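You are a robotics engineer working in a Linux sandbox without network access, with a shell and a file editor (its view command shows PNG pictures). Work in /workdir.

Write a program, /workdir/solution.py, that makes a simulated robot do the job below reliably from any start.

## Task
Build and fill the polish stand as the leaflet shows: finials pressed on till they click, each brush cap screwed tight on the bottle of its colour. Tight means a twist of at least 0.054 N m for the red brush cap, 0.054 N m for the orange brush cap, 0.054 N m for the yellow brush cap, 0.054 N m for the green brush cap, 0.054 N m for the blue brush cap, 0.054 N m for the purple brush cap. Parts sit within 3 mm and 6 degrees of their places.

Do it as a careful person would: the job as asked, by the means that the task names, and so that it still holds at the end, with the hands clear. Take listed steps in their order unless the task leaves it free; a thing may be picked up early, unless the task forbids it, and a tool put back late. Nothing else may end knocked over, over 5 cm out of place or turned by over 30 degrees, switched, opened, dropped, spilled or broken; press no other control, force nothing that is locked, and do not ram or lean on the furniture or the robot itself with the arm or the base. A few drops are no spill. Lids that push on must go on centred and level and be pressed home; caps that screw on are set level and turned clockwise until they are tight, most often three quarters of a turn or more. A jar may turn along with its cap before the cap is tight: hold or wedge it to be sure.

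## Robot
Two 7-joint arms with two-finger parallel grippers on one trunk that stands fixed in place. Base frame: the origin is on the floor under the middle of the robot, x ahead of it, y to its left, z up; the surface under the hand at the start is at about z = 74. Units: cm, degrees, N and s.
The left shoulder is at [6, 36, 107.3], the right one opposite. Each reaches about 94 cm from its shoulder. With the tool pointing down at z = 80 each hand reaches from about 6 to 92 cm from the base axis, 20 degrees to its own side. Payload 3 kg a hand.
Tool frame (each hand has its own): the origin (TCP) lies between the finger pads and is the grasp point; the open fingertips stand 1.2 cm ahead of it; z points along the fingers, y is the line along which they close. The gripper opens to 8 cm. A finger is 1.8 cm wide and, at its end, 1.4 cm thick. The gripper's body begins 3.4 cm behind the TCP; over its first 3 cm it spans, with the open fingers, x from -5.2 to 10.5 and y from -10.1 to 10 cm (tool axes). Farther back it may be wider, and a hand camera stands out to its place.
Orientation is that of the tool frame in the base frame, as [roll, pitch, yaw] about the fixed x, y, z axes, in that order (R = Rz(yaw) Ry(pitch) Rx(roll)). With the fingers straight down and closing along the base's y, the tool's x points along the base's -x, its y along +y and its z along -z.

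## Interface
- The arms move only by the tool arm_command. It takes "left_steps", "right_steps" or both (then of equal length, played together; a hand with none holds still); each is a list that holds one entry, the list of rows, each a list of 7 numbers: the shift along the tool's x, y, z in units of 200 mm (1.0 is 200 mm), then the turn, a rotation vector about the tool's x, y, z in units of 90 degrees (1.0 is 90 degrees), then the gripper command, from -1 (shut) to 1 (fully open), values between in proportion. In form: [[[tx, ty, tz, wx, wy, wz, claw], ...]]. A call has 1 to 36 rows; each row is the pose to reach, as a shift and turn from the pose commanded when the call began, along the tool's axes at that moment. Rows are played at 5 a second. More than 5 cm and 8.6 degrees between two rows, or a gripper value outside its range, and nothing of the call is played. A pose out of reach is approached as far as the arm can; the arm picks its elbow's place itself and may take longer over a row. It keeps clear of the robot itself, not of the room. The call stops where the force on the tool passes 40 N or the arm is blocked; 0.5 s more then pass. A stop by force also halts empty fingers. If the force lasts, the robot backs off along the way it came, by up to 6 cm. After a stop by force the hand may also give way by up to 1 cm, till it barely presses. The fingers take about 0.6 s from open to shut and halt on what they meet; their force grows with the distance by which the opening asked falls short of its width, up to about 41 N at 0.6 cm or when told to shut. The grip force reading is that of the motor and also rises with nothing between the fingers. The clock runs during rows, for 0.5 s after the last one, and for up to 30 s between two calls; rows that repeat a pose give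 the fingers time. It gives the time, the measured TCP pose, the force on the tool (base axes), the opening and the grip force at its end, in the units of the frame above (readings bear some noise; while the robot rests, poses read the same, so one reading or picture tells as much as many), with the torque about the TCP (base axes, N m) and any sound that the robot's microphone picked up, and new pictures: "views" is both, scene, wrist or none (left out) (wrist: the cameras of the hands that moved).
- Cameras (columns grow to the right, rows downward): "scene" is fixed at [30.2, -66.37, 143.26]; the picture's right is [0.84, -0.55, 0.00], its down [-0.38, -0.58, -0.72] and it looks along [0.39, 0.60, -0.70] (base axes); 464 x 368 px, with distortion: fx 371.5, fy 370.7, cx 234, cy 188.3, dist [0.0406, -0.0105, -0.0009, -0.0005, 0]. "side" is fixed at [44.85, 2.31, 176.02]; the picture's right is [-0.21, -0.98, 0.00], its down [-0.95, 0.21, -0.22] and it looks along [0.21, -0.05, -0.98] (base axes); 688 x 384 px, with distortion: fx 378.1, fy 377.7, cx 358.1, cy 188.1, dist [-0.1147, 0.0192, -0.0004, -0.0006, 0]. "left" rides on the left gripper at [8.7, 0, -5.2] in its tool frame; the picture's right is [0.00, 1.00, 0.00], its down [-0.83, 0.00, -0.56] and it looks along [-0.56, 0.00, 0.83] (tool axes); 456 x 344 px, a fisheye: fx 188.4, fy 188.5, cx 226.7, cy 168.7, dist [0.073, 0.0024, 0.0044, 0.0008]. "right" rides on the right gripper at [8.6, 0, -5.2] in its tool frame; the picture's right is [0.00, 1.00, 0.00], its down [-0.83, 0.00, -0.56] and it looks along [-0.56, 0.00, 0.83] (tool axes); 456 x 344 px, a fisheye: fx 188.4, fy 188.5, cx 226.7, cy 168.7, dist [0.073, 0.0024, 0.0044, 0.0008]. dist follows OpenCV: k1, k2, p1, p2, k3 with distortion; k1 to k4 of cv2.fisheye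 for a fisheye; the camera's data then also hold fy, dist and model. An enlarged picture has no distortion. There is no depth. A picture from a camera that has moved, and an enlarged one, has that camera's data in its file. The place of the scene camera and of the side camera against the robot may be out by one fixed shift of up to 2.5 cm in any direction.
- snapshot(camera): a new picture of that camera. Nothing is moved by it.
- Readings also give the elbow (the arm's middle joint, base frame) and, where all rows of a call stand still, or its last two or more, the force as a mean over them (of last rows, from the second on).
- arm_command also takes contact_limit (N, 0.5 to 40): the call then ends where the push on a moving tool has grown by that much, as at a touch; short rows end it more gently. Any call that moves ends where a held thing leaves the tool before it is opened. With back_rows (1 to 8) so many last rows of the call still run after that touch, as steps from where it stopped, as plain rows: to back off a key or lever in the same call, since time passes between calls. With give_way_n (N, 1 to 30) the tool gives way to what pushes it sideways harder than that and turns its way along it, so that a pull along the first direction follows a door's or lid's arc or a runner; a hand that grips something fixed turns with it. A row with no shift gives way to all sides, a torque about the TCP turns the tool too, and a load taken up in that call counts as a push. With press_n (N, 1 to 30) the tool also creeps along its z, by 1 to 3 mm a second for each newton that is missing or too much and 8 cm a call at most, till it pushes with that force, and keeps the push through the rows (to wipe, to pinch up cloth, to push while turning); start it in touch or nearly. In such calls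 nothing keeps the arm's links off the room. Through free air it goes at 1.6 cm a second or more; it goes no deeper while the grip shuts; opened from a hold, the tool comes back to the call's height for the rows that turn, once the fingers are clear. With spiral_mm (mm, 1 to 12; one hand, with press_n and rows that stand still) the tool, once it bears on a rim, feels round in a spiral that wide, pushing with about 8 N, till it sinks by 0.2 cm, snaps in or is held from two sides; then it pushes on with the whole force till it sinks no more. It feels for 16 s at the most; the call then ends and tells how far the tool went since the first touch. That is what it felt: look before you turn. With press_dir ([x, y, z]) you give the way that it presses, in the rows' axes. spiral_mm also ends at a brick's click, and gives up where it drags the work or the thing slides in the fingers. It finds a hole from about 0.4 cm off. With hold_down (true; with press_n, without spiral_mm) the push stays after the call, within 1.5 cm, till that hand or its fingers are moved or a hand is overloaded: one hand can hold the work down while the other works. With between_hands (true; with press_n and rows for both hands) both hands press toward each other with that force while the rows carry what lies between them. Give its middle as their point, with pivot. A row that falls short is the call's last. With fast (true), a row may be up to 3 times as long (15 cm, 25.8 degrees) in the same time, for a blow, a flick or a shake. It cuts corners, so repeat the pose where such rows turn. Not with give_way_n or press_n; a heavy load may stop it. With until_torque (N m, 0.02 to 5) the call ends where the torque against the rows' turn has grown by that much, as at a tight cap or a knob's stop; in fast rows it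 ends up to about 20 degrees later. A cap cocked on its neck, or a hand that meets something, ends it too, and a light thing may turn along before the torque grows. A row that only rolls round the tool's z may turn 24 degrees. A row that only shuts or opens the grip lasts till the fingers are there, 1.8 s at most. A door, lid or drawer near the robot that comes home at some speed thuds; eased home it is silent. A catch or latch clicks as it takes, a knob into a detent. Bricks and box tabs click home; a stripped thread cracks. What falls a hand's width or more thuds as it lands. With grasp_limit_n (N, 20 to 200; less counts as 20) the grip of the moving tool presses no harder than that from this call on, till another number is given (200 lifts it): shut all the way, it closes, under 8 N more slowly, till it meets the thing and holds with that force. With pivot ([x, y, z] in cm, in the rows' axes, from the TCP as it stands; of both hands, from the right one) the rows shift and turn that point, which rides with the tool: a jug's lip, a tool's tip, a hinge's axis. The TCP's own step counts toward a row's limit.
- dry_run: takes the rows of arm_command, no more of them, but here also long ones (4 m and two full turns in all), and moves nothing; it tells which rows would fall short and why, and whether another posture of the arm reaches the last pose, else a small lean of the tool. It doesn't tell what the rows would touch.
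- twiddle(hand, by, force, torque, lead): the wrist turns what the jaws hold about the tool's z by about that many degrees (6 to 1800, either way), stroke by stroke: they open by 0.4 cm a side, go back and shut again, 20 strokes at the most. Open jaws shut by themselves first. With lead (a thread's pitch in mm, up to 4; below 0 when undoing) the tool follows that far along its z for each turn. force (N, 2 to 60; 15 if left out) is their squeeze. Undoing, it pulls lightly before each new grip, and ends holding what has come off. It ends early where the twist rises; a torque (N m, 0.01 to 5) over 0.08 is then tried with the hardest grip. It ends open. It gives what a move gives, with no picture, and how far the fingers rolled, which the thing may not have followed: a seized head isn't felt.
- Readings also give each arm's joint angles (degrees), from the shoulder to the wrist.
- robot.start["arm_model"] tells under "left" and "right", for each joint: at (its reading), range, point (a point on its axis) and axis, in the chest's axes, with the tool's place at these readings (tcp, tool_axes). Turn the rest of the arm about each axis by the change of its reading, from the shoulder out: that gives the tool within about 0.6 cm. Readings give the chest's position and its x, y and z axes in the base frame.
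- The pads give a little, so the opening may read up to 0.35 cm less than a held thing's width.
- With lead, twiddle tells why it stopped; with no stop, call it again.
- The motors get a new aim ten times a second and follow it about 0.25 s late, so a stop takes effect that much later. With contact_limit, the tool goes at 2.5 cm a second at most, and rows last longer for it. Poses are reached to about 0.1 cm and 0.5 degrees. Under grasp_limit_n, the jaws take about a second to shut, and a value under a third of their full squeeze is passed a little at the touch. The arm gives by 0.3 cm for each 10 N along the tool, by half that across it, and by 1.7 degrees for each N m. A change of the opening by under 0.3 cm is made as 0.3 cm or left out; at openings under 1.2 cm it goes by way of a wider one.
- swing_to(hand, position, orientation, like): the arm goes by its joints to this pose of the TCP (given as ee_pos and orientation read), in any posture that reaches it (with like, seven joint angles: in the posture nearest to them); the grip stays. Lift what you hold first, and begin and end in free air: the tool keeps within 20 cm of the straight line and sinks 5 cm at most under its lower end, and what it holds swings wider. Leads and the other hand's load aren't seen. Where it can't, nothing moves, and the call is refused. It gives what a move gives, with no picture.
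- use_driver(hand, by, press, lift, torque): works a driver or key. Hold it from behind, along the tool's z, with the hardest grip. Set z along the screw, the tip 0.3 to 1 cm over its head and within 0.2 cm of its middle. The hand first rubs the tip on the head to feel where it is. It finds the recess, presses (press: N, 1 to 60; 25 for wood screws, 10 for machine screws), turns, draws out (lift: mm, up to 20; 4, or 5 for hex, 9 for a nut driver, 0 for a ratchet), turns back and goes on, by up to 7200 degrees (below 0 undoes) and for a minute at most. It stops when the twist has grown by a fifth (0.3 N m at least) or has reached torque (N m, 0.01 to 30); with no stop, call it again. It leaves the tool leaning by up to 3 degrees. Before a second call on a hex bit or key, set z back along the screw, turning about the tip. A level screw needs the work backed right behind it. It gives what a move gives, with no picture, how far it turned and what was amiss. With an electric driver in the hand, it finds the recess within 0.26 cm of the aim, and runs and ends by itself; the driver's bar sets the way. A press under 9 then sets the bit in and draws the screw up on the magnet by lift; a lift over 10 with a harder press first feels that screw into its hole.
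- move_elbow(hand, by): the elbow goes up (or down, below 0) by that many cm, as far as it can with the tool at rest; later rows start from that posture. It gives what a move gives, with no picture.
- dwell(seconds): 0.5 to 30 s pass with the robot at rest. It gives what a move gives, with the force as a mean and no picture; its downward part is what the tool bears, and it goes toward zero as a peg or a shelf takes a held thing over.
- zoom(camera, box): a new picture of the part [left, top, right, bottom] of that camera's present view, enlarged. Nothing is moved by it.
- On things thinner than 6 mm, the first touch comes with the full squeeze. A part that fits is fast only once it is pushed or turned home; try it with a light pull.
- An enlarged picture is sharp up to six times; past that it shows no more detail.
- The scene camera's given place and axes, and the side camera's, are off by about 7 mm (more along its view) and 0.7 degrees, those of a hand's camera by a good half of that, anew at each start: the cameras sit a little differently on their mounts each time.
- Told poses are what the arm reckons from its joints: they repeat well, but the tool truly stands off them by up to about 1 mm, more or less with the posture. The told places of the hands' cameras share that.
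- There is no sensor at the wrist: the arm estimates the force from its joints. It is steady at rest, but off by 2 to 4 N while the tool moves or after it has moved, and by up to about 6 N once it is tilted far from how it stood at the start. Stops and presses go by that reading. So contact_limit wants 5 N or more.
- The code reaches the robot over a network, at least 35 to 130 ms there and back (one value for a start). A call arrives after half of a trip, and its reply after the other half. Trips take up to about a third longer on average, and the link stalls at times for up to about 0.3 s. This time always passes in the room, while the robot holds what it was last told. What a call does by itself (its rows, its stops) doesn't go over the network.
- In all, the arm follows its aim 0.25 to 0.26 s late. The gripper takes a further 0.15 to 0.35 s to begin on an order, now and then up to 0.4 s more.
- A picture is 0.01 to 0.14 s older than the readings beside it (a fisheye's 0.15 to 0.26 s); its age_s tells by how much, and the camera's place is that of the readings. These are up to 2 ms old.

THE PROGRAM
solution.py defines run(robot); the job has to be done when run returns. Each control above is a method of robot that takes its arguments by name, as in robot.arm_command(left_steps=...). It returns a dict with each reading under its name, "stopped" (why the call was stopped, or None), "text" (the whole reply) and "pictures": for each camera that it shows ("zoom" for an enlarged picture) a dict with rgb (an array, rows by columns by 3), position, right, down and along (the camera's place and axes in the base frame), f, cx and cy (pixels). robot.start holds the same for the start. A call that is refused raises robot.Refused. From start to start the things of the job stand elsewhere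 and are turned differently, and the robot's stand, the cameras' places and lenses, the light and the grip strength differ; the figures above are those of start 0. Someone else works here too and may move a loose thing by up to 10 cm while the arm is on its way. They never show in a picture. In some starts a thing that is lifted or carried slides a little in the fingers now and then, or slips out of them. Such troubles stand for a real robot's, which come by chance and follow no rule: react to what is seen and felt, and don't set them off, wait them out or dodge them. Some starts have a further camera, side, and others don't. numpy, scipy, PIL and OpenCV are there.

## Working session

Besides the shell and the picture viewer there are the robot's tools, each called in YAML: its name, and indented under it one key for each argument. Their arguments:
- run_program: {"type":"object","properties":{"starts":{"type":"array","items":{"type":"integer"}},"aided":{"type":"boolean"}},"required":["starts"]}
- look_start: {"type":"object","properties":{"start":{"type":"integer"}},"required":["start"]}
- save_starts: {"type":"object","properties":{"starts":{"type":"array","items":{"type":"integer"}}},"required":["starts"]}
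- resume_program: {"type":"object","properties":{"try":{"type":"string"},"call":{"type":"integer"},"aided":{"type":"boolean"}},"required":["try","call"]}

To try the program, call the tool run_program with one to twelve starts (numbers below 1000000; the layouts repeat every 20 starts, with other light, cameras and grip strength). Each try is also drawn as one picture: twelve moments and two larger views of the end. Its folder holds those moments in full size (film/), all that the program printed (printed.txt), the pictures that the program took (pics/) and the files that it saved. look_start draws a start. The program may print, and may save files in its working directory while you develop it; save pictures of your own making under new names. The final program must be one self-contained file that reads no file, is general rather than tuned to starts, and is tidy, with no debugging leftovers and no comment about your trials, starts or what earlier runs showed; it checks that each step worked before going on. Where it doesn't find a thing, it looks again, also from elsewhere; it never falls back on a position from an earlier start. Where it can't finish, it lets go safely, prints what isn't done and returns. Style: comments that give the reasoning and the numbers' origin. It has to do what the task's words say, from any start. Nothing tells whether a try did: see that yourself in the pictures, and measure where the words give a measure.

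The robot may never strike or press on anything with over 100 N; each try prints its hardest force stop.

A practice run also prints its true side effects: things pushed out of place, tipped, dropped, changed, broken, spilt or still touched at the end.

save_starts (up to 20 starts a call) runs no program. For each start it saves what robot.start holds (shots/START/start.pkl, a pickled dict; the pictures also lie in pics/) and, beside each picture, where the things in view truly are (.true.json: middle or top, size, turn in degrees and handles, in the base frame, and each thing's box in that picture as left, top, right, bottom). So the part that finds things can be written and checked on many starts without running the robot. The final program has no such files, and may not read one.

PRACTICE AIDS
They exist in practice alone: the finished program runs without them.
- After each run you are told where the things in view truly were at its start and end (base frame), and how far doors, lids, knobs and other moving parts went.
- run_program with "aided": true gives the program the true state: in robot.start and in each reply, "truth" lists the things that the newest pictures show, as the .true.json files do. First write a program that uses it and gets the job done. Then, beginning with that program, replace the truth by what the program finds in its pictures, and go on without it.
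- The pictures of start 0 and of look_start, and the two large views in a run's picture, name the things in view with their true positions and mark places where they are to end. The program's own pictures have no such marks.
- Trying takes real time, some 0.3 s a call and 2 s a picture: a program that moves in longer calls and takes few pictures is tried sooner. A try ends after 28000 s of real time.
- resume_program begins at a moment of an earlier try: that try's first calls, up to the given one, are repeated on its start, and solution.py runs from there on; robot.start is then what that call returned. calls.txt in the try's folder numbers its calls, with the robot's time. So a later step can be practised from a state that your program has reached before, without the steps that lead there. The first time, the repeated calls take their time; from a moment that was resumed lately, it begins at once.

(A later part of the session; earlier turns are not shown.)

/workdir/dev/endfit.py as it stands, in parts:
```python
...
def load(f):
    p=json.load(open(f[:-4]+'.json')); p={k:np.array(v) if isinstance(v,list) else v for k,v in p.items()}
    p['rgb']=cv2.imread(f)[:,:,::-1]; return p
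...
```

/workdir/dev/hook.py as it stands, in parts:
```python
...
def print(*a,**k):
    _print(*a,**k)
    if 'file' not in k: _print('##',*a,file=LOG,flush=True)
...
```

View /workdir/v/a.png

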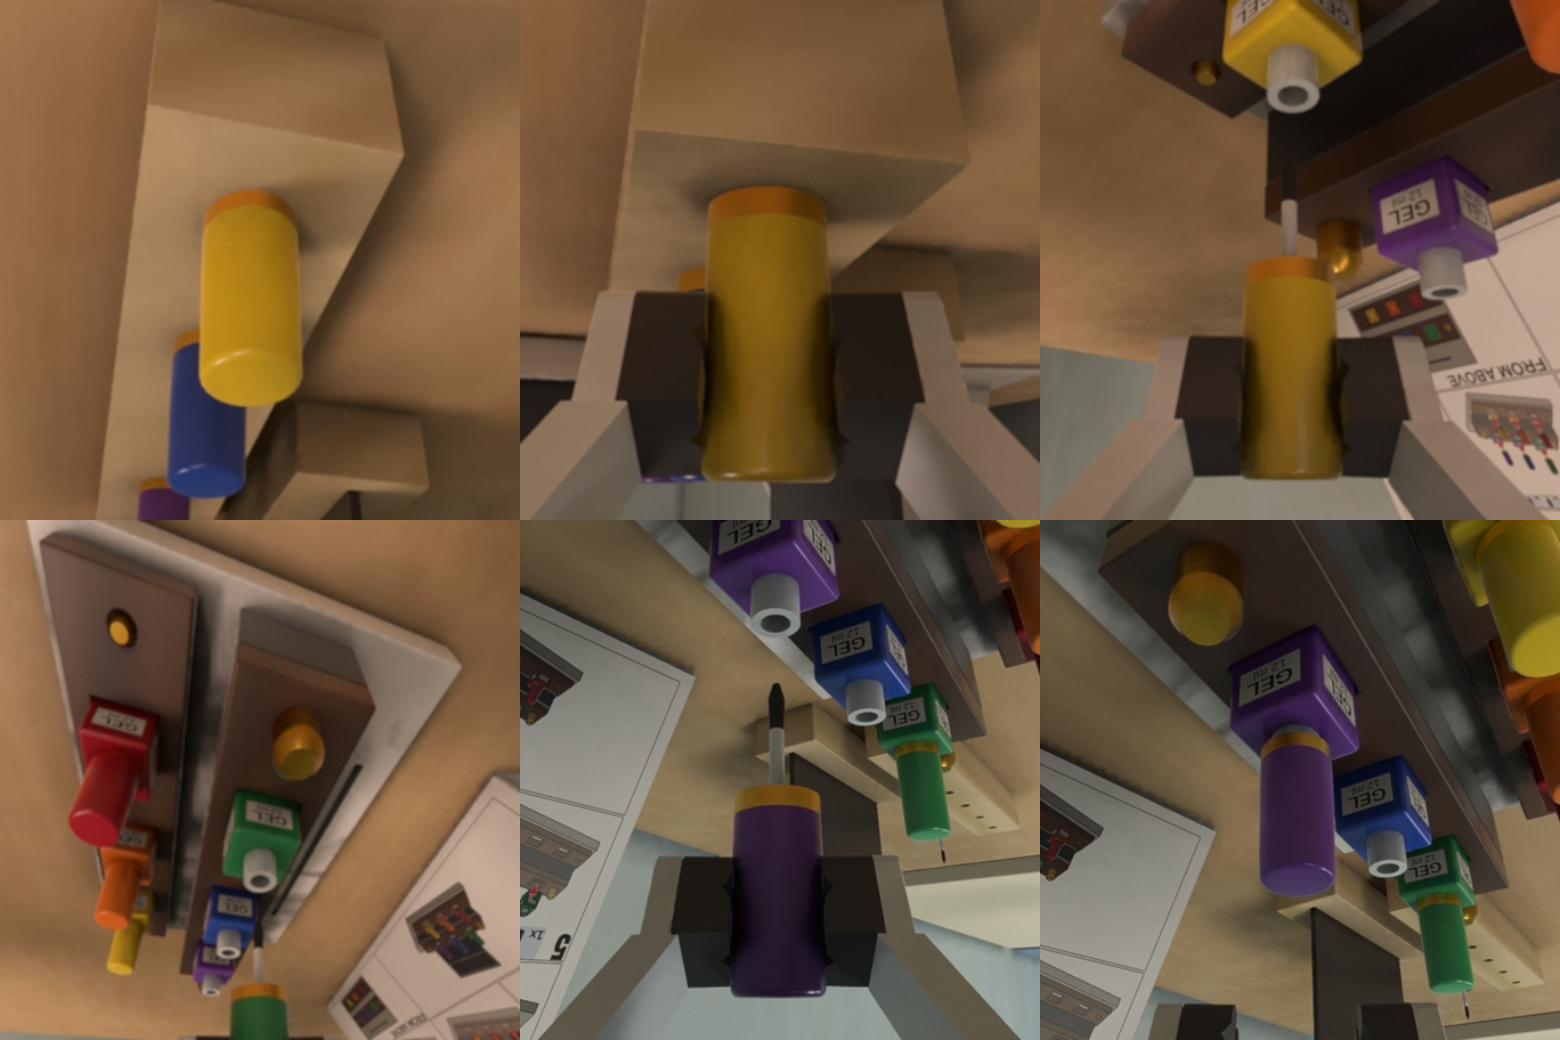

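```bash
cd /workdir && cat src/f_arm.py; cat dev/endfit.py
```

```text
# ----------------------------------------------------------------------------------------------
# Moving an arm.
# ----------------------------------------------------------------------------------------------

DOWN = pose(rotation=np.diag([-1.0, 1.0, -1.0]))  # fingers down, camera toward the robot
CLEAR = TABLE + 33  # a height that clears everything on the table; the leaflet stands 26 tall
WIDE = (112, 14, 342, 250)  # the part of a hand's picture that its body leaves free
CAMERA_AT = (8.65, 0, -5.15)  # a hand's camera in the tool frame, from the task sheet

# From the arm's model: the wrist's middle lies 20.7 behind the TCP and 8.8 toward the shoulder,
# and can get 71.9 from the shoulder. The last joint turns 164 either way from its middle, and the
# one before it bends back by 33 at most. The limits here leave a margin.
WRIST_BACK, WRIST_ASIDE, STRETCH, ROLL, BEND = 20.7, 8.8, 71.2, 152.0, -22.0
UPPER_ARM, FOREARM, CRANK = 32.7, 39.3, 12.1  # the forearm's axis is off its length by the crank


class Setback(Exception):
    """A step did not go as planned; it is worth looking again and trying anew."""


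class Missing(Setback):
    """A thing is not where it was thought to be."""

    def __init__(self, thing, how="is not where it was"):
        super().__init__(f"the {thing.name} {how}")
        self.thing = thing


def tool_down(yaw=0.0, tilt=0.0):
    """A tool orientation; a tilt above 0 points the fingers away from the camera's side."""
    return turn(yaw * Z) @ turn(-tilt * Y) @ DOWN


def yaw_of(T):
    return math.degrees(math.atan2(T[1, 0], T[0, 0]))


def lean_of(axis):
    """The least turn, as a rotation vector, that takes z to this direction."""
    return unit(np.cross(Z, axis)) * math.degrees(math.acos(np.clip(axis[2], -1, 1)))


class Obstacles:
    """What a hand has to keep clear of: these things and the table."""

    def __init__(self, things):
        self.cloud = np.vstack([np.zeros((0, 3))] + [apply(t.T, t.shape.cloud()) for t in things])
        faces = [FACES @ t.T[:3, :3].T for t in things for _ in t.shape.halves]
        self.faces = np.reshape(faces, (-1, 5, 3))
        self.halves = np.vstack([np.zeros((0, 5))] + [t.shape.halves for t in things])
        centres = np.vstack([np.zeros((0, 3))] + [apply(t.T, t.shape.centres) for t in things])
        self.middles = (self.faces * centres[:, None]).sum(2)

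    def room(self, shape, T):
        """The gap, up to 3 cm, between a shape at pose T and the nearest obstacle."""
        corners = shape.corners().reshape(-1, 3)
        cloud = apply(inv(T), self.cloud)
        cloud = cloud[((cloud > corners.min(0) - 3) & (cloud < corners.max(0) + 3)).all(1)]
        corners = apply(T, corners)
        to_solids = (abs(self.faces @ corners.T - self.middles[..., None]) - self.halves[..., None]).max(1)
        return min(shape.distances(cloud).min(initial=3), to_solids.min(initial=3), corners[:, 2].min() - TABLE)


class Arm:
    """One arm with its gripper and camera. Poses that it takes and gives are true ones: sag, the
    arm's own error as last seen in a picture, is put on and taken off here."""

    def __init__(self, robot, side):
        self.robot, self.side, self.sign = robot, side, 1 if side == "left" else -1
        self.shoulder = robot.start["chest position"] + np.array([6.0, 36.0 * self.sign, 0.0])
        self.reading, self.sag = robot.start, np.eye(4)
        self.aim = self.told  # rows count from the pose last commanded, not from the one reached
        self.claw = 1.0
        self.lens = robot.start["pictures"][side]
        self.mount = pose(CAMERA_AT, (inv(self.told) @ camera_pose(self.lens))[:3, :3])
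        self.error = np.eye(4)
        self.table = None  # the table's colour in this camera
        self.held = self.grip = None  # the thing in the fingers, and its pose in the tool frame
        self.first_grip = self.first_gap = None  # as they were when it was grasped
        self.clicks = 0
        self.tangled = False  # whether a joint has met its stop

    @property
    def told(self):
        rotation = Rotation.from_euler("xyz", self.reading[self.side + "_orientation"], degrees=True)
        return pose(self.reading[self.side + "_ee_pos"], rotation.as_matrix())

    @property
    def tool(self):
        return self.sag @ self.told

    @property
    def gap(self):
        return self.reading[self.side + "_finger_gap"]

    @property
    def force(self):
        return np.array(self.reading[self.side + "_contact_force"])

    def wrist(self, T):
        """Where the wrist's middle is for this pose, and how far the last joint is off its middle."""
        along, span = T[:3, 2], T[:3, 3] - self.shoulder
        outward = unit(span - (span @ along) * along)
        roll = math.degrees(math.atan2(np.cross(outward, T[:3, 0]) @ along, -outward @ T[:3, 0]))
        return T[:3, 3] - WRIST_BACK * along - WRIST_ASIDE * outward, wrap(roll + 45 * self.sign)

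    def strain(self, T):
        """0 for an easy pose, more toward the ends of the arm's range, infinite beyond them."""
        wrist, roll = self.wrist(T)
        span = wrist - self.shoulder
        stretch = norm(span)
        if stretch > STRETCH or abs(roll) > ROLL:
            return math.inf
        # With the elbow up, the forearm slopes down; the hand can point but little above its line.
        cosine = (FOREARM ** 2 + stretch ** 2 - UPPER_ARM ** 2) / (2 * FOREARM * stretch)
        slope = math.atan2(-T[2, 2], T[:2, 2] @ unit(span[:2])) + math.asin(span[2] / stretch)
        if math.degrees(slope - math.acos(cosine)) - CRANK < BEND:
            return math.inf
        return max(0, stretch - 67) ** 2 / 8 + (roll / 130) ** 4

    def within_reach(self, T):
        """The pose, drawn toward the shoulder as far as the arm's length asks."""
        span = self.wrist(T)[0] - self.shoulder
        return pose(-unit(span * [1, 1, 0]) * 1.05 * max(0, norm(span) - STRETCH)) @ T

    def room(self, T, obstacles, gap, load=None):
        """The gap between the obstacles and the hand, the forearm and the load. The forearm is taken
        as a row of balls; pictures show that it ends in a fork that stands out 13 cm to one side."""
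        wrist = self.wrist(T)[0]
        back = unit(self.shoulder - wrist)
        fork = wrist + 7 * self.sign * unit(np.cross(back, T[:3, 2]))
        room = obstacles.room(hand_shape(round(gap, 1)), T)
        balls = ((wrist, 8), (wrist + 10 * back, 7), (wrist + 20 * back, 7), (fork, 6), (fork + 10 * back, 6))
        for centre, radius in balls:
            nearest = np.linalg.norm(obstacles.cloud - centre, axis=1).min(initial=centre[2] - TABLE)
            room = min(room, nearest - radius)
        return min(room, obstacles.room(load.shape, T @ self.grip)) if load else room

    def path(self, start, end, step=4.0):
        """Poses from start to end. Turning about the vertical and leaning are blended apart, so
        that a load stays upright and the last joint does not go round by its stop."""
        ends = []
        for T in (start, end):
            lean = lean_of(-T[:3, 2])
            yaw = yaw_of(turn(-lean) @ T @ DOWN)
            span = T[:3, 3] - self.shoulder
            middle = math.degrees(math.atan2(span[1], span[0])) - 45 * self.sign
            ends.append(np.r_[T[:3, 3], middle + wrap(yaw - middle), apply(turn(-yaw * Z), lean)])
        change = ends[1] - ends[0]
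        count = max(1, math.ceil(max(norm(change[:3]) / step, (abs(change[3]) + norm(change[4:])) / 8)))
        return [pose(p[:3]) @ turn(p[3] * Z) @ turn(p[4:]) @ DOWN
                for p in ends[0] + np.outer(np.arange(1, count + 1) / count, change)]

    def hold(self, thing, grip):
        self.held, self.grip, thing.base = thing, grip, None
        self.first_grip, self.first_gap = grip, self.gap

    def call(self, control, **arguments):
        """Gives the robot an order, and checks that the load is still held. Gives why it stopped."""
        try:
            self.reading = getattr(self.robot, control)(**arguments)
        except self.robot.Refused as refusal:
            self.aim = self.told
            raise Setback(f"a call was refused: {refusal}") from refusal
        self.clicks += "snap" in self.reading["text"]
        if self.held:
            self.held.T = self.tool @ self.grip
            if self.gap < 0.2 or "left the tool" in self.reading["text"]:  # the sign reads 0.36
                thing, self.held, self.aim = self.held, None, self.told
                thing.T = shift(z=TABLE - thing.T[2, 3]) @ thing.T
                raise Missing(thing, "has slipped out of the fingers")
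            if abs(self.gap - self.first_gap) > 0.6:  # a bottle that hangs by its neck is 2 cm lower
                self.hold(self.held, inv(self.tool) @ shift(z=-2) @ self.held.T)
                self.aim = self.told
                raise Missing(self.held, "has lost its hold in the fingers")
        return self.reading["stopped"]

    def rows(self, poses):
        """The poses as the robot wants them: steps from the present aim in its own units."""
        rows, last = [], np.zeros(3)
        for step in inv(self.sag @ self.aim) @ np.array(poses):
            vector = turn_of(step)  # past half a circle it has to go on counting, not jump back
            last = min(vector, vector - 360 * unit(vector), key=lambda v: norm(v - last))
            rows.append([*map(float, step[:3, 3] / 20), *map(float, last / 90), self.claw])
        return {self.side + "_steps": [rows]}

    def can_reach(self, poses):
        """Asks the robot whether it could go through these poses. Where the tool comes into line
        with the forearm, the joints' stops depend on the way there, which strain knows nothing of."""
        way = []
        for start, end in zip([self.sag @ self.aim] + poses, poses):
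            way += [self.within_reach(P) for P in self.path(start, end, 8)[3:-1:4]] + [end]
        try:
            return "fall short" not in self.robot.dry_run(**self.rows(way))["text"]
        except self.robot.Refused:
            return False

    def follow(self, poses, **options):
        """Plays the poses as rows. Gives the reason if the robot stopped on the way."""
        for first in range(0, len(poses), 20):  # 20 rows turn by less than half a circle
            part = poses[first:first + 20]
            rows, self.aim = self.rows(part), inv(self.sag) @ part[-1]
            stopped = self.call("arm_command", **rows, **options)
            if not stopped and "out of reach" in self.reading["text"]:
                stopped, self.tangled = "out of reach", True
            if stopped:
                self.aim = self.told
                return stopped
        return None

    def line(self, T, step=3.0, rest=1, **options):
        """Goes straight to a pose; the rows of rest let the arm, which lags, catch up."""
        return self.follow(self.path(self.sag @ self.aim, T, step) + [T] * rest, **options)

    def go(self, T, step=3.0, **options):
        """As line, where nothing should be met."""
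        stopped = self.line(T, step, **options)
        if stopped:
            raise Setback(f"the {self.side} hand was stopped: {stopped}")

    def route(self, T, obstacles):
        """The legs of a way to a pose over whatever stands between, no higher than it takes to
        clear that by 1.5 cm, or failing that by 0.3 cm."""
        def room(P):
            return self.room(self.within_reach(P), obstacles, self.gap, self.held)

        start = self.sag @ self.aim
        at_ends = min(room(start), room(T))
        at_ends -= 0.05 + 0.25 * abs(at_ends)
        routes = [[start, T]] + [
            [start, *(self.within_reach(shift(z=max(start[2, 3], T[2, 3]) + rise - end[2, 3]) @ end)
                      for end in (start, T)), T] for rise in (0, 2, 4, 7, 10, 14, 18, 23, 28)]
        short = norm(start[:3, 3] - T[:3, 3]) < 3
        for margin, route in itertools.product((1.5, 0.3), routes):
            # Only the way up and the way down may pass as near to things as the two ends lie.
            upright = min(margin, at_ends)
            margins = [upright, margin, upright] if len(route) > 2 else [upright if short else margin]
            legs = list(zip(route, route[1:]))
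            if all(room(P) >= least for leg, least in zip(legs, margins) for P in self.path(*leg, 1.5)):
                return [leg for leg in legs if not np.allclose(*leg, atol=0.01)]
        raise Setback(f"no free way for the {self.side} hand")

    def travel(self, T, things):
        """Goes to a pose by a way that is free of these things."""
        legs = self.route(T, Obstacles([thing for thing in things if thing is not self.held]))
        for leg in legs:
            poses = [self.within_reach(P) for P in self.path(*leg)]
            stopped = self.follow(poses + poses[-1:] * (3 if leg is legs[-1] else 0))
            if stopped:
                raise Setback(f"the {self.side} hand was stopped: {stopped}")
        # At rest in free air the arm is within 0.1 of its aim, unless a stop has muddled that.
        if norm((self.told - self.aim)[:3, 3]) > 0.17:
            note("resync", (self.told - self.aim)[:3, 3])
            self.aim = self.told

    @property
    def wound(self):
        """With the upper arm upright, the first and third joints share an axis, and they can wind
        up against each other till one is at its stop."""
        x, y, _ = self.told[:3, 3] - self.shoulder
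        return abs(self.reading[self.side + "_joint angles"][0] + self.sign * math.degrees(math.atan2(y, x))) > 70

    def park(self, things):
        """Goes to its own side of the table. The upper arm is nearly upright there, so the joints
        can be unwound with hardly a move of the hand."""
        aside = shift(57, 62 * self.sign, TABLE + 31) @ tool_down()
        if norm(self.tool[:3, 3] - aside[:3, 3]) > 2:
            self.travel(aside, things)
        if self.wound:
            self.swing(self.tool)

    def swing(self, T):
        """Goes by its joints to a pose, in the posture nearest to the one that it began with."""
        told = inv(self.sag) @ T
        note("swing", self.side, np.array(self.reading[self.side + "_joint angles"]))
        with contextlib.suppress(Setback):
            self.call("swing_to", hand=self.side, position=told[:3, 3].tolist(),
                      orientation=Rotation.from_matrix(told[:3, :3]).as_euler("xyz", degrees=True).tolist(),
                      like=self.robot.start[self.side + "_joint angles"])
        self.aim = self.told
        note("swung", np.array(self.reading[self.side + "_joint angles"]))

    def rise(self):
        """Goes up to where nothing on the table is in the way, as far as the joints allow."""
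        self.line(self.within_reach(shift(z=max(0, CLEAR - self.tool[2, 3])) @ self.tool), 2.0)

    def untangle(self):
        """A wrist that has turned over on its way through a steep pose does not come back by
        straight moves. A swing sinks by up to 5 cm, so it is made high up and with no long load."""
        if self.tangled and not (self.held and self.held.kind in LONG):
            self.rise()
            if self.tool[2, 3] > CLEAR - 8:
                self.swing(self.within_reach(shift(*self.tool[:2, 3], CLEAR) @ tool_down()))
        self.tangled = False

    def set_gap(self, gap, **options):
        """Opens or shuts the fingers; such a row lasts till they are there."""
        self.claw = float(np.clip(gap / 4 - 1, -1, 1))
        return self.follow([self.sag @ self.aim] * 2, **options)

    def feel(self):
        """Rubs the load round on the rim that it rests on till it sinks in."""
        down = [float(v) for v in -self.tool[2, :3]]
        self.follow([self.sag @ self.aim] * 2, press_n=8, press_dir=down, spiral_mm=3)
        self.aim = self.told

    def twiddle(self, **how):
        """Turns what lies between the fingers. Gives the reason if it stopped early."""
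        stopped = self.call("twiddle", hand=self.side, **how)
        self.aim, self.claw = self.told, self.gap / 4 - 1
        return stopped

    def picture(self, box):
        picture = self.robot.zoom(camera=self.side, box=[float(b) for b in box])["pictures"]["zoom"]
        return View(picture, self, self.gap)

    def look(self, points, margin=12):
        """An enlarged picture that holds these points, as far as the fisheye sees them."""
        x, y, z = apply(inv(self.tool @ self.mount @ self.error), np.reshape(points, (-1, 3))).T
        angle = np.minimum(np.arctan2(np.hypot(x, y), z), 1.3)
        radius = angle * (1 + self.lens["dist"][0] * angle ** 2) * self.lens["f"]
        pixels = unit(np.c_[x, y]) * radius[:, None] + (self.lens["cx"], self.lens["cy"])
        size = np.array([self.lens["rgb"].shape[1], WIDE[3] + 25])
        low, high = np.clip(pixels.min(0) - margin, 0, size), np.clip(pixels.max(0) + margin, 0, size)
        half = np.clip((high - low).max() / 2, 40, size / 2)  # under 40, enlarging adds no detail
        middle = np.clip((low + high) / 2, half, size - half)
        return self.picture([*(middle - half), *(middle + half)])

    def facing(self, point, distance, yaw, tilt):
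        """The tool pose from which the camera looks at a point from this far off."""
        T = tool_down(yaw, tilt)
        return pose(point - apply(T @ self.mount, distance * Z)) @ T

"measures every part against the slab in the last close-up of each try"
exec(open('/workdir/dev/rp.py').read())
import json
note=lambda *a: 0
def load(f):
    p=json.load(open(f[:-4]+'.json')); p={k:np.array(v) if isinstance(v,list) else v for k,v in p.items()}
    p['rgb']=cv2.imread(f)[:,:,::-1]; return p
base=pickle.load(open('runs/042_start174/st_00.pkl','rb'))
slabs=eval(open(sys.argv[2]).read())
for d in sorted(glob.glob(f'runs/{sys.argv[1]}_*')):
    n=int(d.split('start')[1]); x,y,yaw=slabs[n%20]
    f=max(glob.glob(d+'/pics/*_zoom.png'),key=lambda p:int(p.split('/')[-1].split('_')[0]))
    j=restore(None,base); j.slab.T=shift(x,y,TABLE)@turn(yaw*Z)
    for t in (j.leaflet,j.rack,j.holder): t.T=None
    for t,pl in j.steps():
        t.T,t.base=pl.T,pl.base
        if t.kind=='cap': t.T=t.base.T@shift(z=CAP_TIGHT)
        if t.kind=='finial': t.T=shift(z=-0.1)@t.T
    arm=j.right; arm.error=np.eye(4); v=View(load(f),arm,2.4)
    parts=[t for t in j.things if t is not j.sign]; frame=j.stand()+list(j.bottles.values())
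    def go(dx,dy):
        v.sag=shift(dx,dy); fr=Freedom(v.camera,[.5]*6,views=[v])
        return share_found(fit([v],parts,j.things,[fr],(0.5,0.4,0.3,0.2,0.12,0.08))),v.sag
    s,v.sag=max((go(a,b) for a in (-.5,0,.5) for b in (-.5,0,.5)),key=lambda r:r[0])
    fit([v],frame,j.things,[Freedom(v.camera,[.1]*6,views=[v])],(0.1,0.08,0.05))
    out=[]
    for t in list(j.caps.values())+j.finials:
        T=t.T; r=fit([v],[t],j.things,[Freedom(T,(0.03,0.03,0.5,0.3,0.3,0),[t])],(0.3,0.2,0.12,0.08))[t]
        out.append('%+.2f'%(t.T-T)[2,3] if r[1]>15 and r[0]>0.6 else '  ?  ')
    T=j.sign.T; r=fit([v],[j.sign],j.things,[Freedom(T@shift(z=0.8),(0.04,0.02,0.03,3,0.1,0.1),[j.sign])],(0.6,0.4,0.3,0.2,0.12,0.08))[j.sign]
    print(n,'edges %.2f'%s,'dz caps,finials',*out,'| sign %.2f lean %+.1f middle off %.2f'%(r[0],vec(inv(T)@j.sign.T)[3],norm(apply(inv(T)@j.sign.T,8.25*Z)-8.25*Z)),flush=True)
```

```bash
cd /workdir && python3 -c "
import json,numpy as np
for n in (353,357,388,392,422,426,431,440,458,462,467,492,496,501,524):
    d=json.load(open(f'runs/045_start222/pics/{n}_zoom.json'))
    r,dn,al=[np.array(d[k]) for k in ('right','down','along')]
    z=-0.56*dn+0.83*al; x=-0.83*dn-0.56*al
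    tcp=np.array(d['position'])-8.7*x+5.2*z
    print(n,np.round(d['position'],1),'tcp',np.round(tcp,1),'z',np.round(z,2),'y',np.round(r,2))
"; sed -n 375,460p runs/045_start222/calls.txt | tr '\n' ';'; ls runs/045_start222/pics | grep -v zoom | head
```

```text
353 [77.9  4.1 95. ] tcp [74.4  0.5 86.1] z [ 0.35  0.35 -0.87] y [ 0.71 -0.7  -0.  ]
357 [78.   4.2 89. ] tcp [74.5  0.7 80.1] z [ 0.35  0.35 -0.87] y [ 0.71 -0.71 -0.  ]
388 [70.  21.  91.2] tcp [74.3 13.4 86.1] z [ 0. -0. -1.] y [0.87 0.5  0.  ]
392 [69.8 21.  85.1] tcp [74.2 13.5 79.9] z [ 0. -0. -1.] y [0.87 0.5  0.  ]
422 [71.3 31.8 87.2] tcp [73.9 22.  86.2] z [ 0.11 -0.41 -0.91] y [ 0.97  0.26 -0.  ]
426 [71.2 31.9 81.1] tcp [73.8 22.1 80.1] z [ 0.11 -0.41 -0.91] y [ 0.97  0.26 -0.  ]
431 [ 55.9 -18.3  88.9] tcp [ 62.6 -25.8  87.9] z [ 0.28 -0.32 -0.91] y [ 0.74  0.67 -0.  ]
440 [ 55.9 -17.9  88.9] tcp [ 62.5 -25.6  87.9] z [ 0.28 -0.32 -0.9 ] y [0.75 0.66 0.  ]
458 [67.1 12.5 86.9] tcp [74.3  5.3 85.9] z [ 0.3  -0.3  -0.91] y [0.71 0.71 0.  ]
462 [67.1 12.3 81.1] tcp [74.3  5.2 80.1] z [ 0.3  -0.3  -0.91] y [ 0.7   0.71 -0.  ]
467 [67.  -4.3 92.4] tcp [ 69.3 -14.2  91.4] z [ 0.09 -0.42 -0.91] y [ 0.97  0.22 -0.  ]
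492 [65.4  4.4 87. ] tcp [74.1  9.4 86. ] z [ 0.37  0.22 -0.91] y [-0.5   0.87  0.  ]
496 [65.4  4.  81. ] tcp [74.1  9.1 80. ] z [ 0.37  0.22 -0.91] y [-0.5   0.87  0.  ]
501 [ 63.3 -34.7  92.3] tcp [ 68.7 -26.2  91.3] z [ 0.23  0.36 -0.91] y [-0.84  0.54  0.  ]
524 [68.7 26.4 87. ] tcp [73.8 17.6 86.1] z [ 0.21 -0.37 -0.91] y [ 0.87  0.5  -0.  ]
375 784.5 s arm_command;376 786.1 s arm_command;377 786.2 s zoom;378 787.8 s arm_command;379 790.6 s arm_command;380 792.0 s arm_command;381 792.0 s zoom;382 794.2 s arm_command;383 795.5 s arm_command;384 798.6 s arm_command;385 800.0 s arm_command;386 800.1 s zoom;387 800.2 s zoom;388 803.5 s arm_command;389 806.3 s arm_command;390 809.5 s arm_command;391 812.0 s arm_command;392 813.3 s arm_command;393 815.5 s arm_command;394 815.6 s zoom;395 820.5 s arm_command;396 822.3 s arm_command;397 823.7 s arm_command;398 827.1 s arm_command;399 827.2 s zoom;400 828.9 s arm_command;401 831.7 s arm_command;402 878.1 s twiddle;403 890.3 s twiddle;404 891.7 s arm_command;405 893.9 s arm_command;406 893.9 s zoom;407 898.7 s arm_command;408 899.9 s arm_command;409 903.7 s arm_command;410 905.9 s arm_command;411 905.9 s zoom;412 907.7 s arm_command;413 910.5 s arm_command;414 911.8 s arm_command;415 911.9 s zoom;416 914.1 s arm_command;417 915.2 s arm_command;418 917.0 s arm_command;419 918.4 s arm_command;420 918.5 s zoom;421 918.5 s zoom;422 920.6 s arm_command;423 923.4 s arm_command;424 926.5 s arm_command;425 927.9 s arm_command;426 930.1 s arm_command;427 930.2 s zoom;428 935.0 s arm_command;429 936.2 s arm_command;430 937.4 s arm_command;431 941.2 s arm_command;432 941.3 s zoom;433 942.9 s arm_command;434 945.7 s arm_command;435 992.2 s twiddle;436 1004.3 s twiddle;437 1005.4 s arm_command;438 1007.6 s arm_command;439 1007.7 s zoom;440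 1010.0 s arm_command;441 1013.4 s arm_command;442 1015.7 s arm_command;443 1015.8 s zoom;444 1017.4 s arm_command;445 1020.2 s arm_command;446 1021.6 s arm_command;447 1021.7 s zoom;448 1023.9 s arm_command;449 1025.5 s arm_command;450 1027.9 s arm_command;451 1029.2 s arm_command;452 1029.3 s zoom;453 1029.4 s zoom;454 1033.2 s arm_command;455 1036.2 s arm_command;456 1039.3 s arm_command;457 1040.7 s arm_command;458 1042.9 s arm_command;459 1043.0 s zoom;460 1044.5 s arm_command;000_left.json
000_left.png
000_right.json
000_right.png
000_scene.json
000_scene.png
000_side.json
000_side.png
```

View /workdir/runs/045_start222/film/07_804s.png

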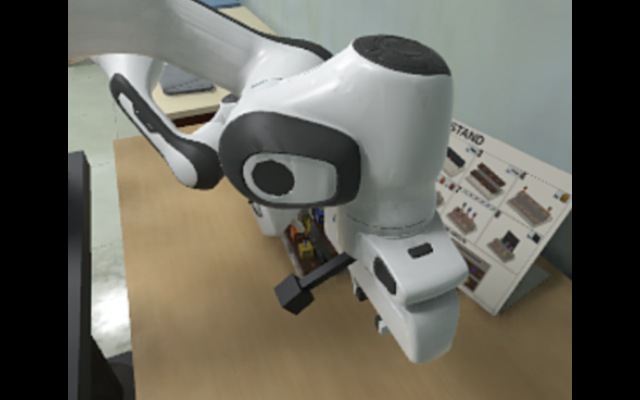

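```bash
cd /workdir && python3 -c "
import cv2,numpy as np
ims=[cv2.resize(cv2.imread(f'runs/045_start222/pics/{n}_zoom.png'),(760,760)) for n in (492,496,501,552)]
cv2.imwrite('v/a.png',np.vstack([np.hstack(ims[:2]),np.hstack(ims[2:])]))"
```

```text
(no output)
```

View /workdir/v/a.png

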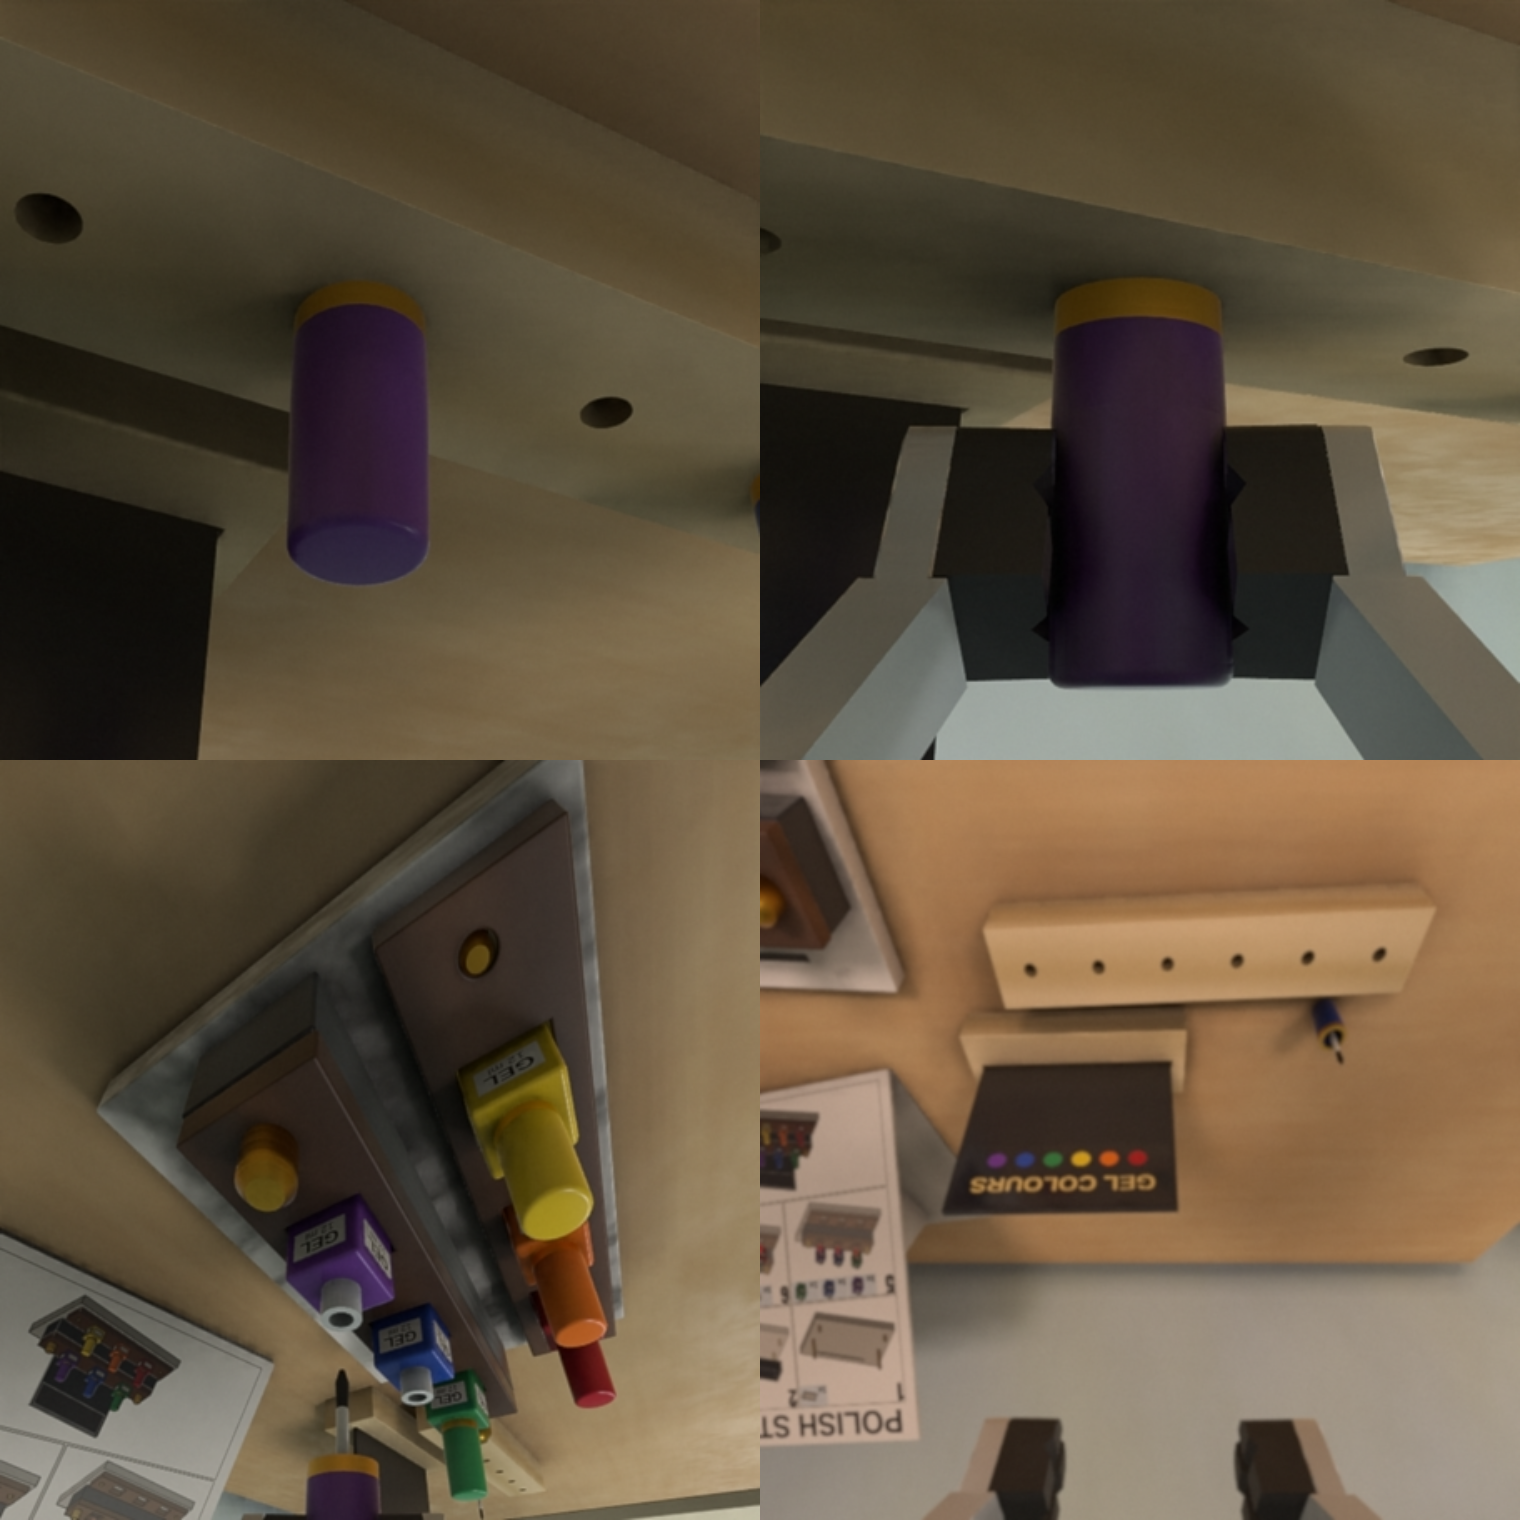

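```bash
cd /workdir && cat > dev/probe.py <<'EOF'
import numpy as np
def box(lens, p, half):
    d=np.array(p)-np.array(lens['position']); x,y,z=d@lens['right'],d@lens['down'],d@lens['along']
    if 'fish' in str(lens.get('model','')):
        a=np.arctan2(np.hypot(x,y),z); r=a*(1+0.073*a*a)*lens['f']; u,v=r*x/np.hypot(x,y)+lens['cx'],r*y/np.hypot(x,y)+lens['cy']
    else: u,v=lens['f']*x/z+lens['cx'],lens['f']*y/z+lens['cy']
    return [float(k) for k in (u-half,v-half,u+half,v+half)]
def run(robot):
    print(robot.start['text'])
    for cam,half in (('left',40),('side',55)):
        lens=robot.snapshot(camera=cam)['pictures'][cam]
        b=box(lens,(74,13,79),half); print(cam,b)
        try: robot.zoom(camera=cam,box=b)
        except Exception as e: print(e)
EOF
cp dev/probe.py solution.py
```

```text
(no output)
```

resume_program:
  try: "045_start222"
  call: 448

```text
start 222: the program ran to its end; ended at 1024 s after 4 calls; force stops 0; side effects: ps purple cap is still touched; picture: runs/046_start222/film.png
truly, at the start (base frame, cm): marble slab middle [67.9, -20.0, 78.0], turned -93.0 degrees; riser block middle [78.4, -48.5, 75.7], turned -90.0 degrees; well bar middle [47.4, -37.0, 74.7], turned -93.0 degrees; well bar middle [60.5, -47.7, 74.7], turned -60.0 degrees; colour sign middle [81.3, 2.8, 82.6], turned -89.0 degrees; red polish bottle middle [65.1, -3.7, 76.3], turned -123.0 degrees; orange polish bottle middle [50.3, -7.4, 76.3], turned -122.0 degrees; yellow polish bottle middle [67.2, 18.8, 76.3], turned -69.0 degrees; green polish bottle middle [66.0, 9.4, 76.3], turned -126.0 degrees; blue polish bottle middle [49.2, 4.4, 76.3], turned -94.0 degrees; purple polish bottle middle [55.7, -1.2, 76.3], turned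 -63.0 degrees; brass finial middle [79.1, -17.2, 74.9], turned -115.0 degrees; brass finial middle [79.3, -22.1, 74.9], turned -89.0 degrees; red brush cap middle [74.2, 13.4, 77.8], turned -88.0 degrees; orange brush cap middle [74.6, 0.8, 77.8], turned -88.0 degrees; yellow brush cap middle [73.8, 21.8, 77.8], turned -88.0 degrees
truly, at the end (base frame, cm): marble slab middle [67.9, -20.0, 78.0], turned -93.0 degrees; riser block middle [69.1, -20.1, 77.9], turned -93.0 degrees; well bar middle [62.9, -19.8, 76.9], turned -93.0 degrees; well bar middle [69.1, -20.1, 80.3], turned -93.0 degrees; colour sign middle [81.3, 2.8, 82.6], turned -89.0 degrees; red polish bottle middle [63.2, -13.8, 78.5], turned 87.0 degrees; orange polish bottle middle [62.9, -19.8, 78.5], turned 177.0 degrees; yellow polish bottle middle [62.6, -25.7, 78.5], turned -91.0 degrees; green polish bottle middle [69.4, -14.1, 81.9], turned 177.0 degrees; blue polish bottle middle [69.1, -20.1, 81.9], turned -92.0 degrees; purple polish bottle middle [68.8, -26.0, 81.9], turned -3.0 degrees; brass finial middle [69.5, -10.3, 82.0], turned 167.0 degrees; brass finial middle [68.6, -29.9, 82.0], turned 178.0 degrees; red brush cap middle [63.2, -13.8, 80.2], turned 73.0 degrees; orange brush cap middle [62.9, -19.8, 80.2], turned 59.0 degrees; yellow brush cap middle [62.6, -25.7, 80.2], turned 121.0 degrees
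time_s: 1023.9
left_ee_pos: [56.87, 61.99, 104.94]
left_orientation: [-179.9, 0.0, -179.7]
left_contact_force: [-3.1, -2.1, 0.8]
left_ft_torque: [-0.09, -0.38, 0.02]
left_finger_gap: 2.37
left_grip_force: 0.0
left_joint angles: [-8.7, 5.5, -18.9, 115.4, 2.2, 59.5, -28.4]
left_elbow: [16.3, 40.28, 138.01]
right_ee_pos: [74.15, 9.19, 85.54]
right_orientation: [-179.8, 24.7, -149.8]
right_contact_force: [-0.4, 2.2, -2.7]
right_ft_torque: [-0.17, -0.2, -0.1]
right_finger_gap: 1.68
right_grip_force: 33.1
right_joint angles: [32.5, 54.2, 1.5, 75.9, -6.0, 25.4, 7.7]
right_elbow: [31.59, -19.49, 119.1]
right joints allow a turn about the tool's z of: [140.0, -240.0]
chest position: [-0.01, 0.01, 107.3]
chest axes: [[1.0, 0.0, 0.0], [0.0, 1.0, 0.0], [0.0, 0.0, 1.0]]
left [10.66461324258998, 141.71257383277927, 90.66461324258998, 221.71257383277927]
side [395.5361246535176, 78.89583989179181, 505.5361246535176, 188.8958398917918]
```

```bash
cd /workdir && ls runs/046_start222/pics; python3 -c "
import cv2,numpy as np,glob
fs=sorted(glob.glob('runs/046_start222/pics/*_zoom.png'))[-2:]
cv2.imwrite('v/a.png',np.hstack([cv2.resize(cv2.imread(f),(700,700)) for f in fs]))"
```

```text
499_left.json
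499_left.png
500_zoom.json
500_zoom.png
501_side.json
501_side.png
502_zoom.json
502_zoom.png
```

View /workdir/v/a.png

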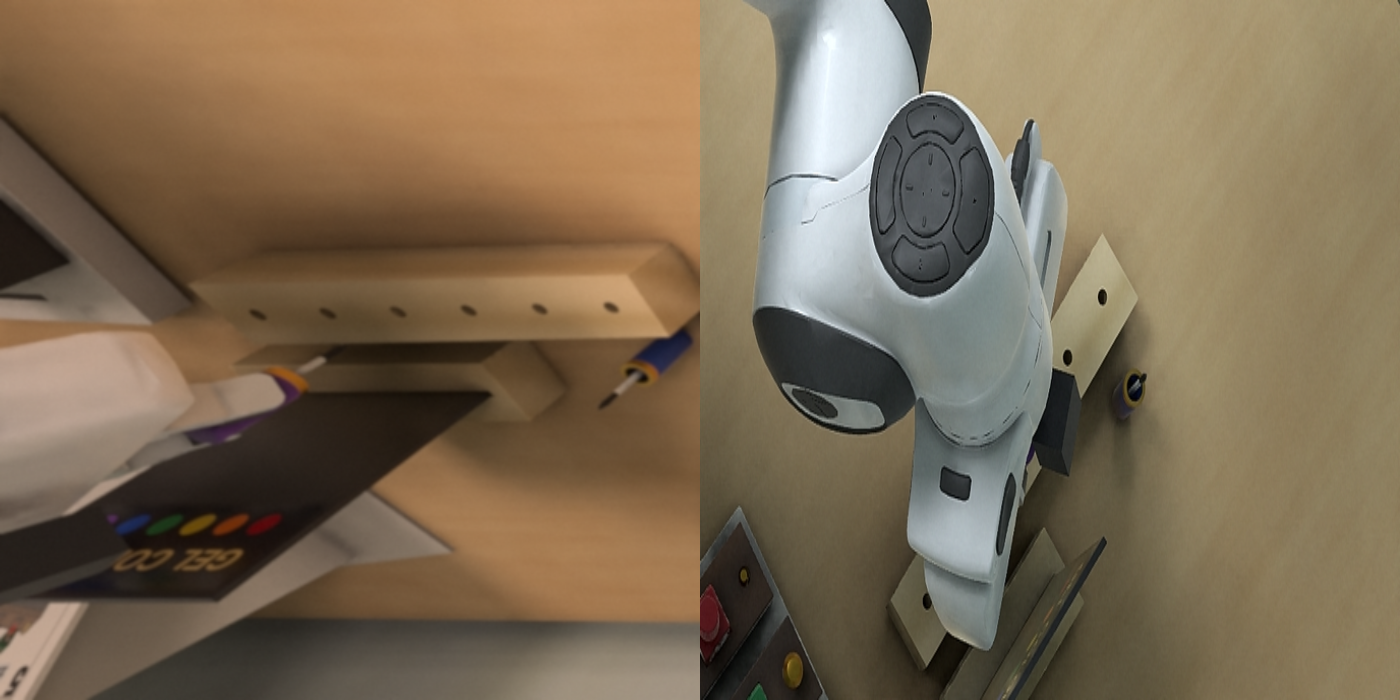

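resume_program:
  try: "045_start222"
  call: 447

```text
start 222: the program ran to its end; ended at 1022 s after 4 calls; force stops 0; side effects: ps purple cap is still touched; picture: runs/047_start222/film.png
truly, at the start (base frame, cm): marble slab middle [67.9, -20.0, 78.0], turned -93.0 degrees; riser block middle [78.4, -48.5, 75.7], turned -90.0 degrees; well bar middle [47.4, -37.0, 74.7], turned -93.0 degrees; well bar middle [60.5, -47.7, 74.7], turned -60.0 degrees; colour sign middle [81.3, 2.8, 82.6], turned -89.0 degrees; red polish bottle middle [65.1, -3.7, 76.3], turned -123.0 degrees; orange polish bottle middle [50.3, -7.4, 76.3], turned -122.0 degrees; yellow polish bottle middle [67.2, 18.8, 76.3], turned -69.0 degrees; green polish bottle middle [66.0, 9.4, 76.3], turned -126.0 degrees; blue polish bottle middle [49.2, 4.4, 76.3], turned -94.0 degrees; purple polish bottle middle [55.7, -1.2, 76.3], turned -63.0 degrees; brass finial middle [79.1, -17.2, 74.9], turned -115.0 degrees; brass finial middle [79.3, -22.1, 74.9], turned -89.0 degrees; red brush cap middle [74.2, 13.4, 77.8], turned -88.0 degrees; orange brush cap middle [74.6, 0.8, 77.8], turned -88.0 degrees; yellow brush cap middle [73.8, 21.8, 77.8], turned -88.0 degrees
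truly, at the end (base frame, cm): marble slab middle [67.9, -20.0, 78.0], turned -93.0 degrees; riser block middle [69.1, -20.1, 77.9], turned -93.0 degrees; well bar middle [62.9, -19.8, 76.9], turned -93.0 degrees; well bar middle [69.1, -20.1, 80.3], turned -93.0 degrees; colour sign middle [81.3, 2.8, 82.6], turned -89.0 degrees; red polish bottle middle [63.2, -13.8, 78.5], turned 87.0 degrees; orange polish bottle middle [62.9, -19.8, 78.5], turned 177.0 degrees; yellow polish bottle middle [62.6, -25.7, 78.5], turned -91.0 degrees; green polish bottle middle [69.4, -14.1, 81.9], turned 177.0 degrees; blue polish bottle middle [69.1, -20.1, 81.9], turned -92.0 degrees; purple polish bottle middle [68.8, -26.0, 81.9], turned -3.0 degrees; brass finial middle [69.5, -10.3, 82.0], turned 167.0 degrees; brass finial middle [68.6, -29.9, 82.0], turned 178.0 degrees; red brush cap middle [63.2, -13.8, 80.2], turned 73.0 degrees; orange brush cap middle [62.9, -19.8, 80.2], turned 59.0 degrees; yellow brush cap middle [62.6, -25.7, 80.2], turned 121.0 degrees
3.36 times; it has an f, cx and cy of its own
left [10.660209209138202, 141.68347722548893, 90.6602092091382, 221.68347722548893]
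side [395.5361246535176, 78.89583989179181, 505.5361246535176, 188.8958398917918]
```

```bash
cd /workdir && ls runs/047_start222/pics; python3 -c "
import cv2,numpy as np,glob
fs=sorted(glob.glob('runs/047_start222/pics/*_zoom.png'))[-2:]
cv2.imwrite('v/a.png',np.hstack([cv2.resize(cv2.imread(f),(700,700)) for f in fs]))"
```

```text
497_zoom.json
497_zoom.png
498_left.json
498_left.png
499_zoom.json
499_zoom.png
500_side.json
500_side.png
501_zoom.json
501_zoom.png
```

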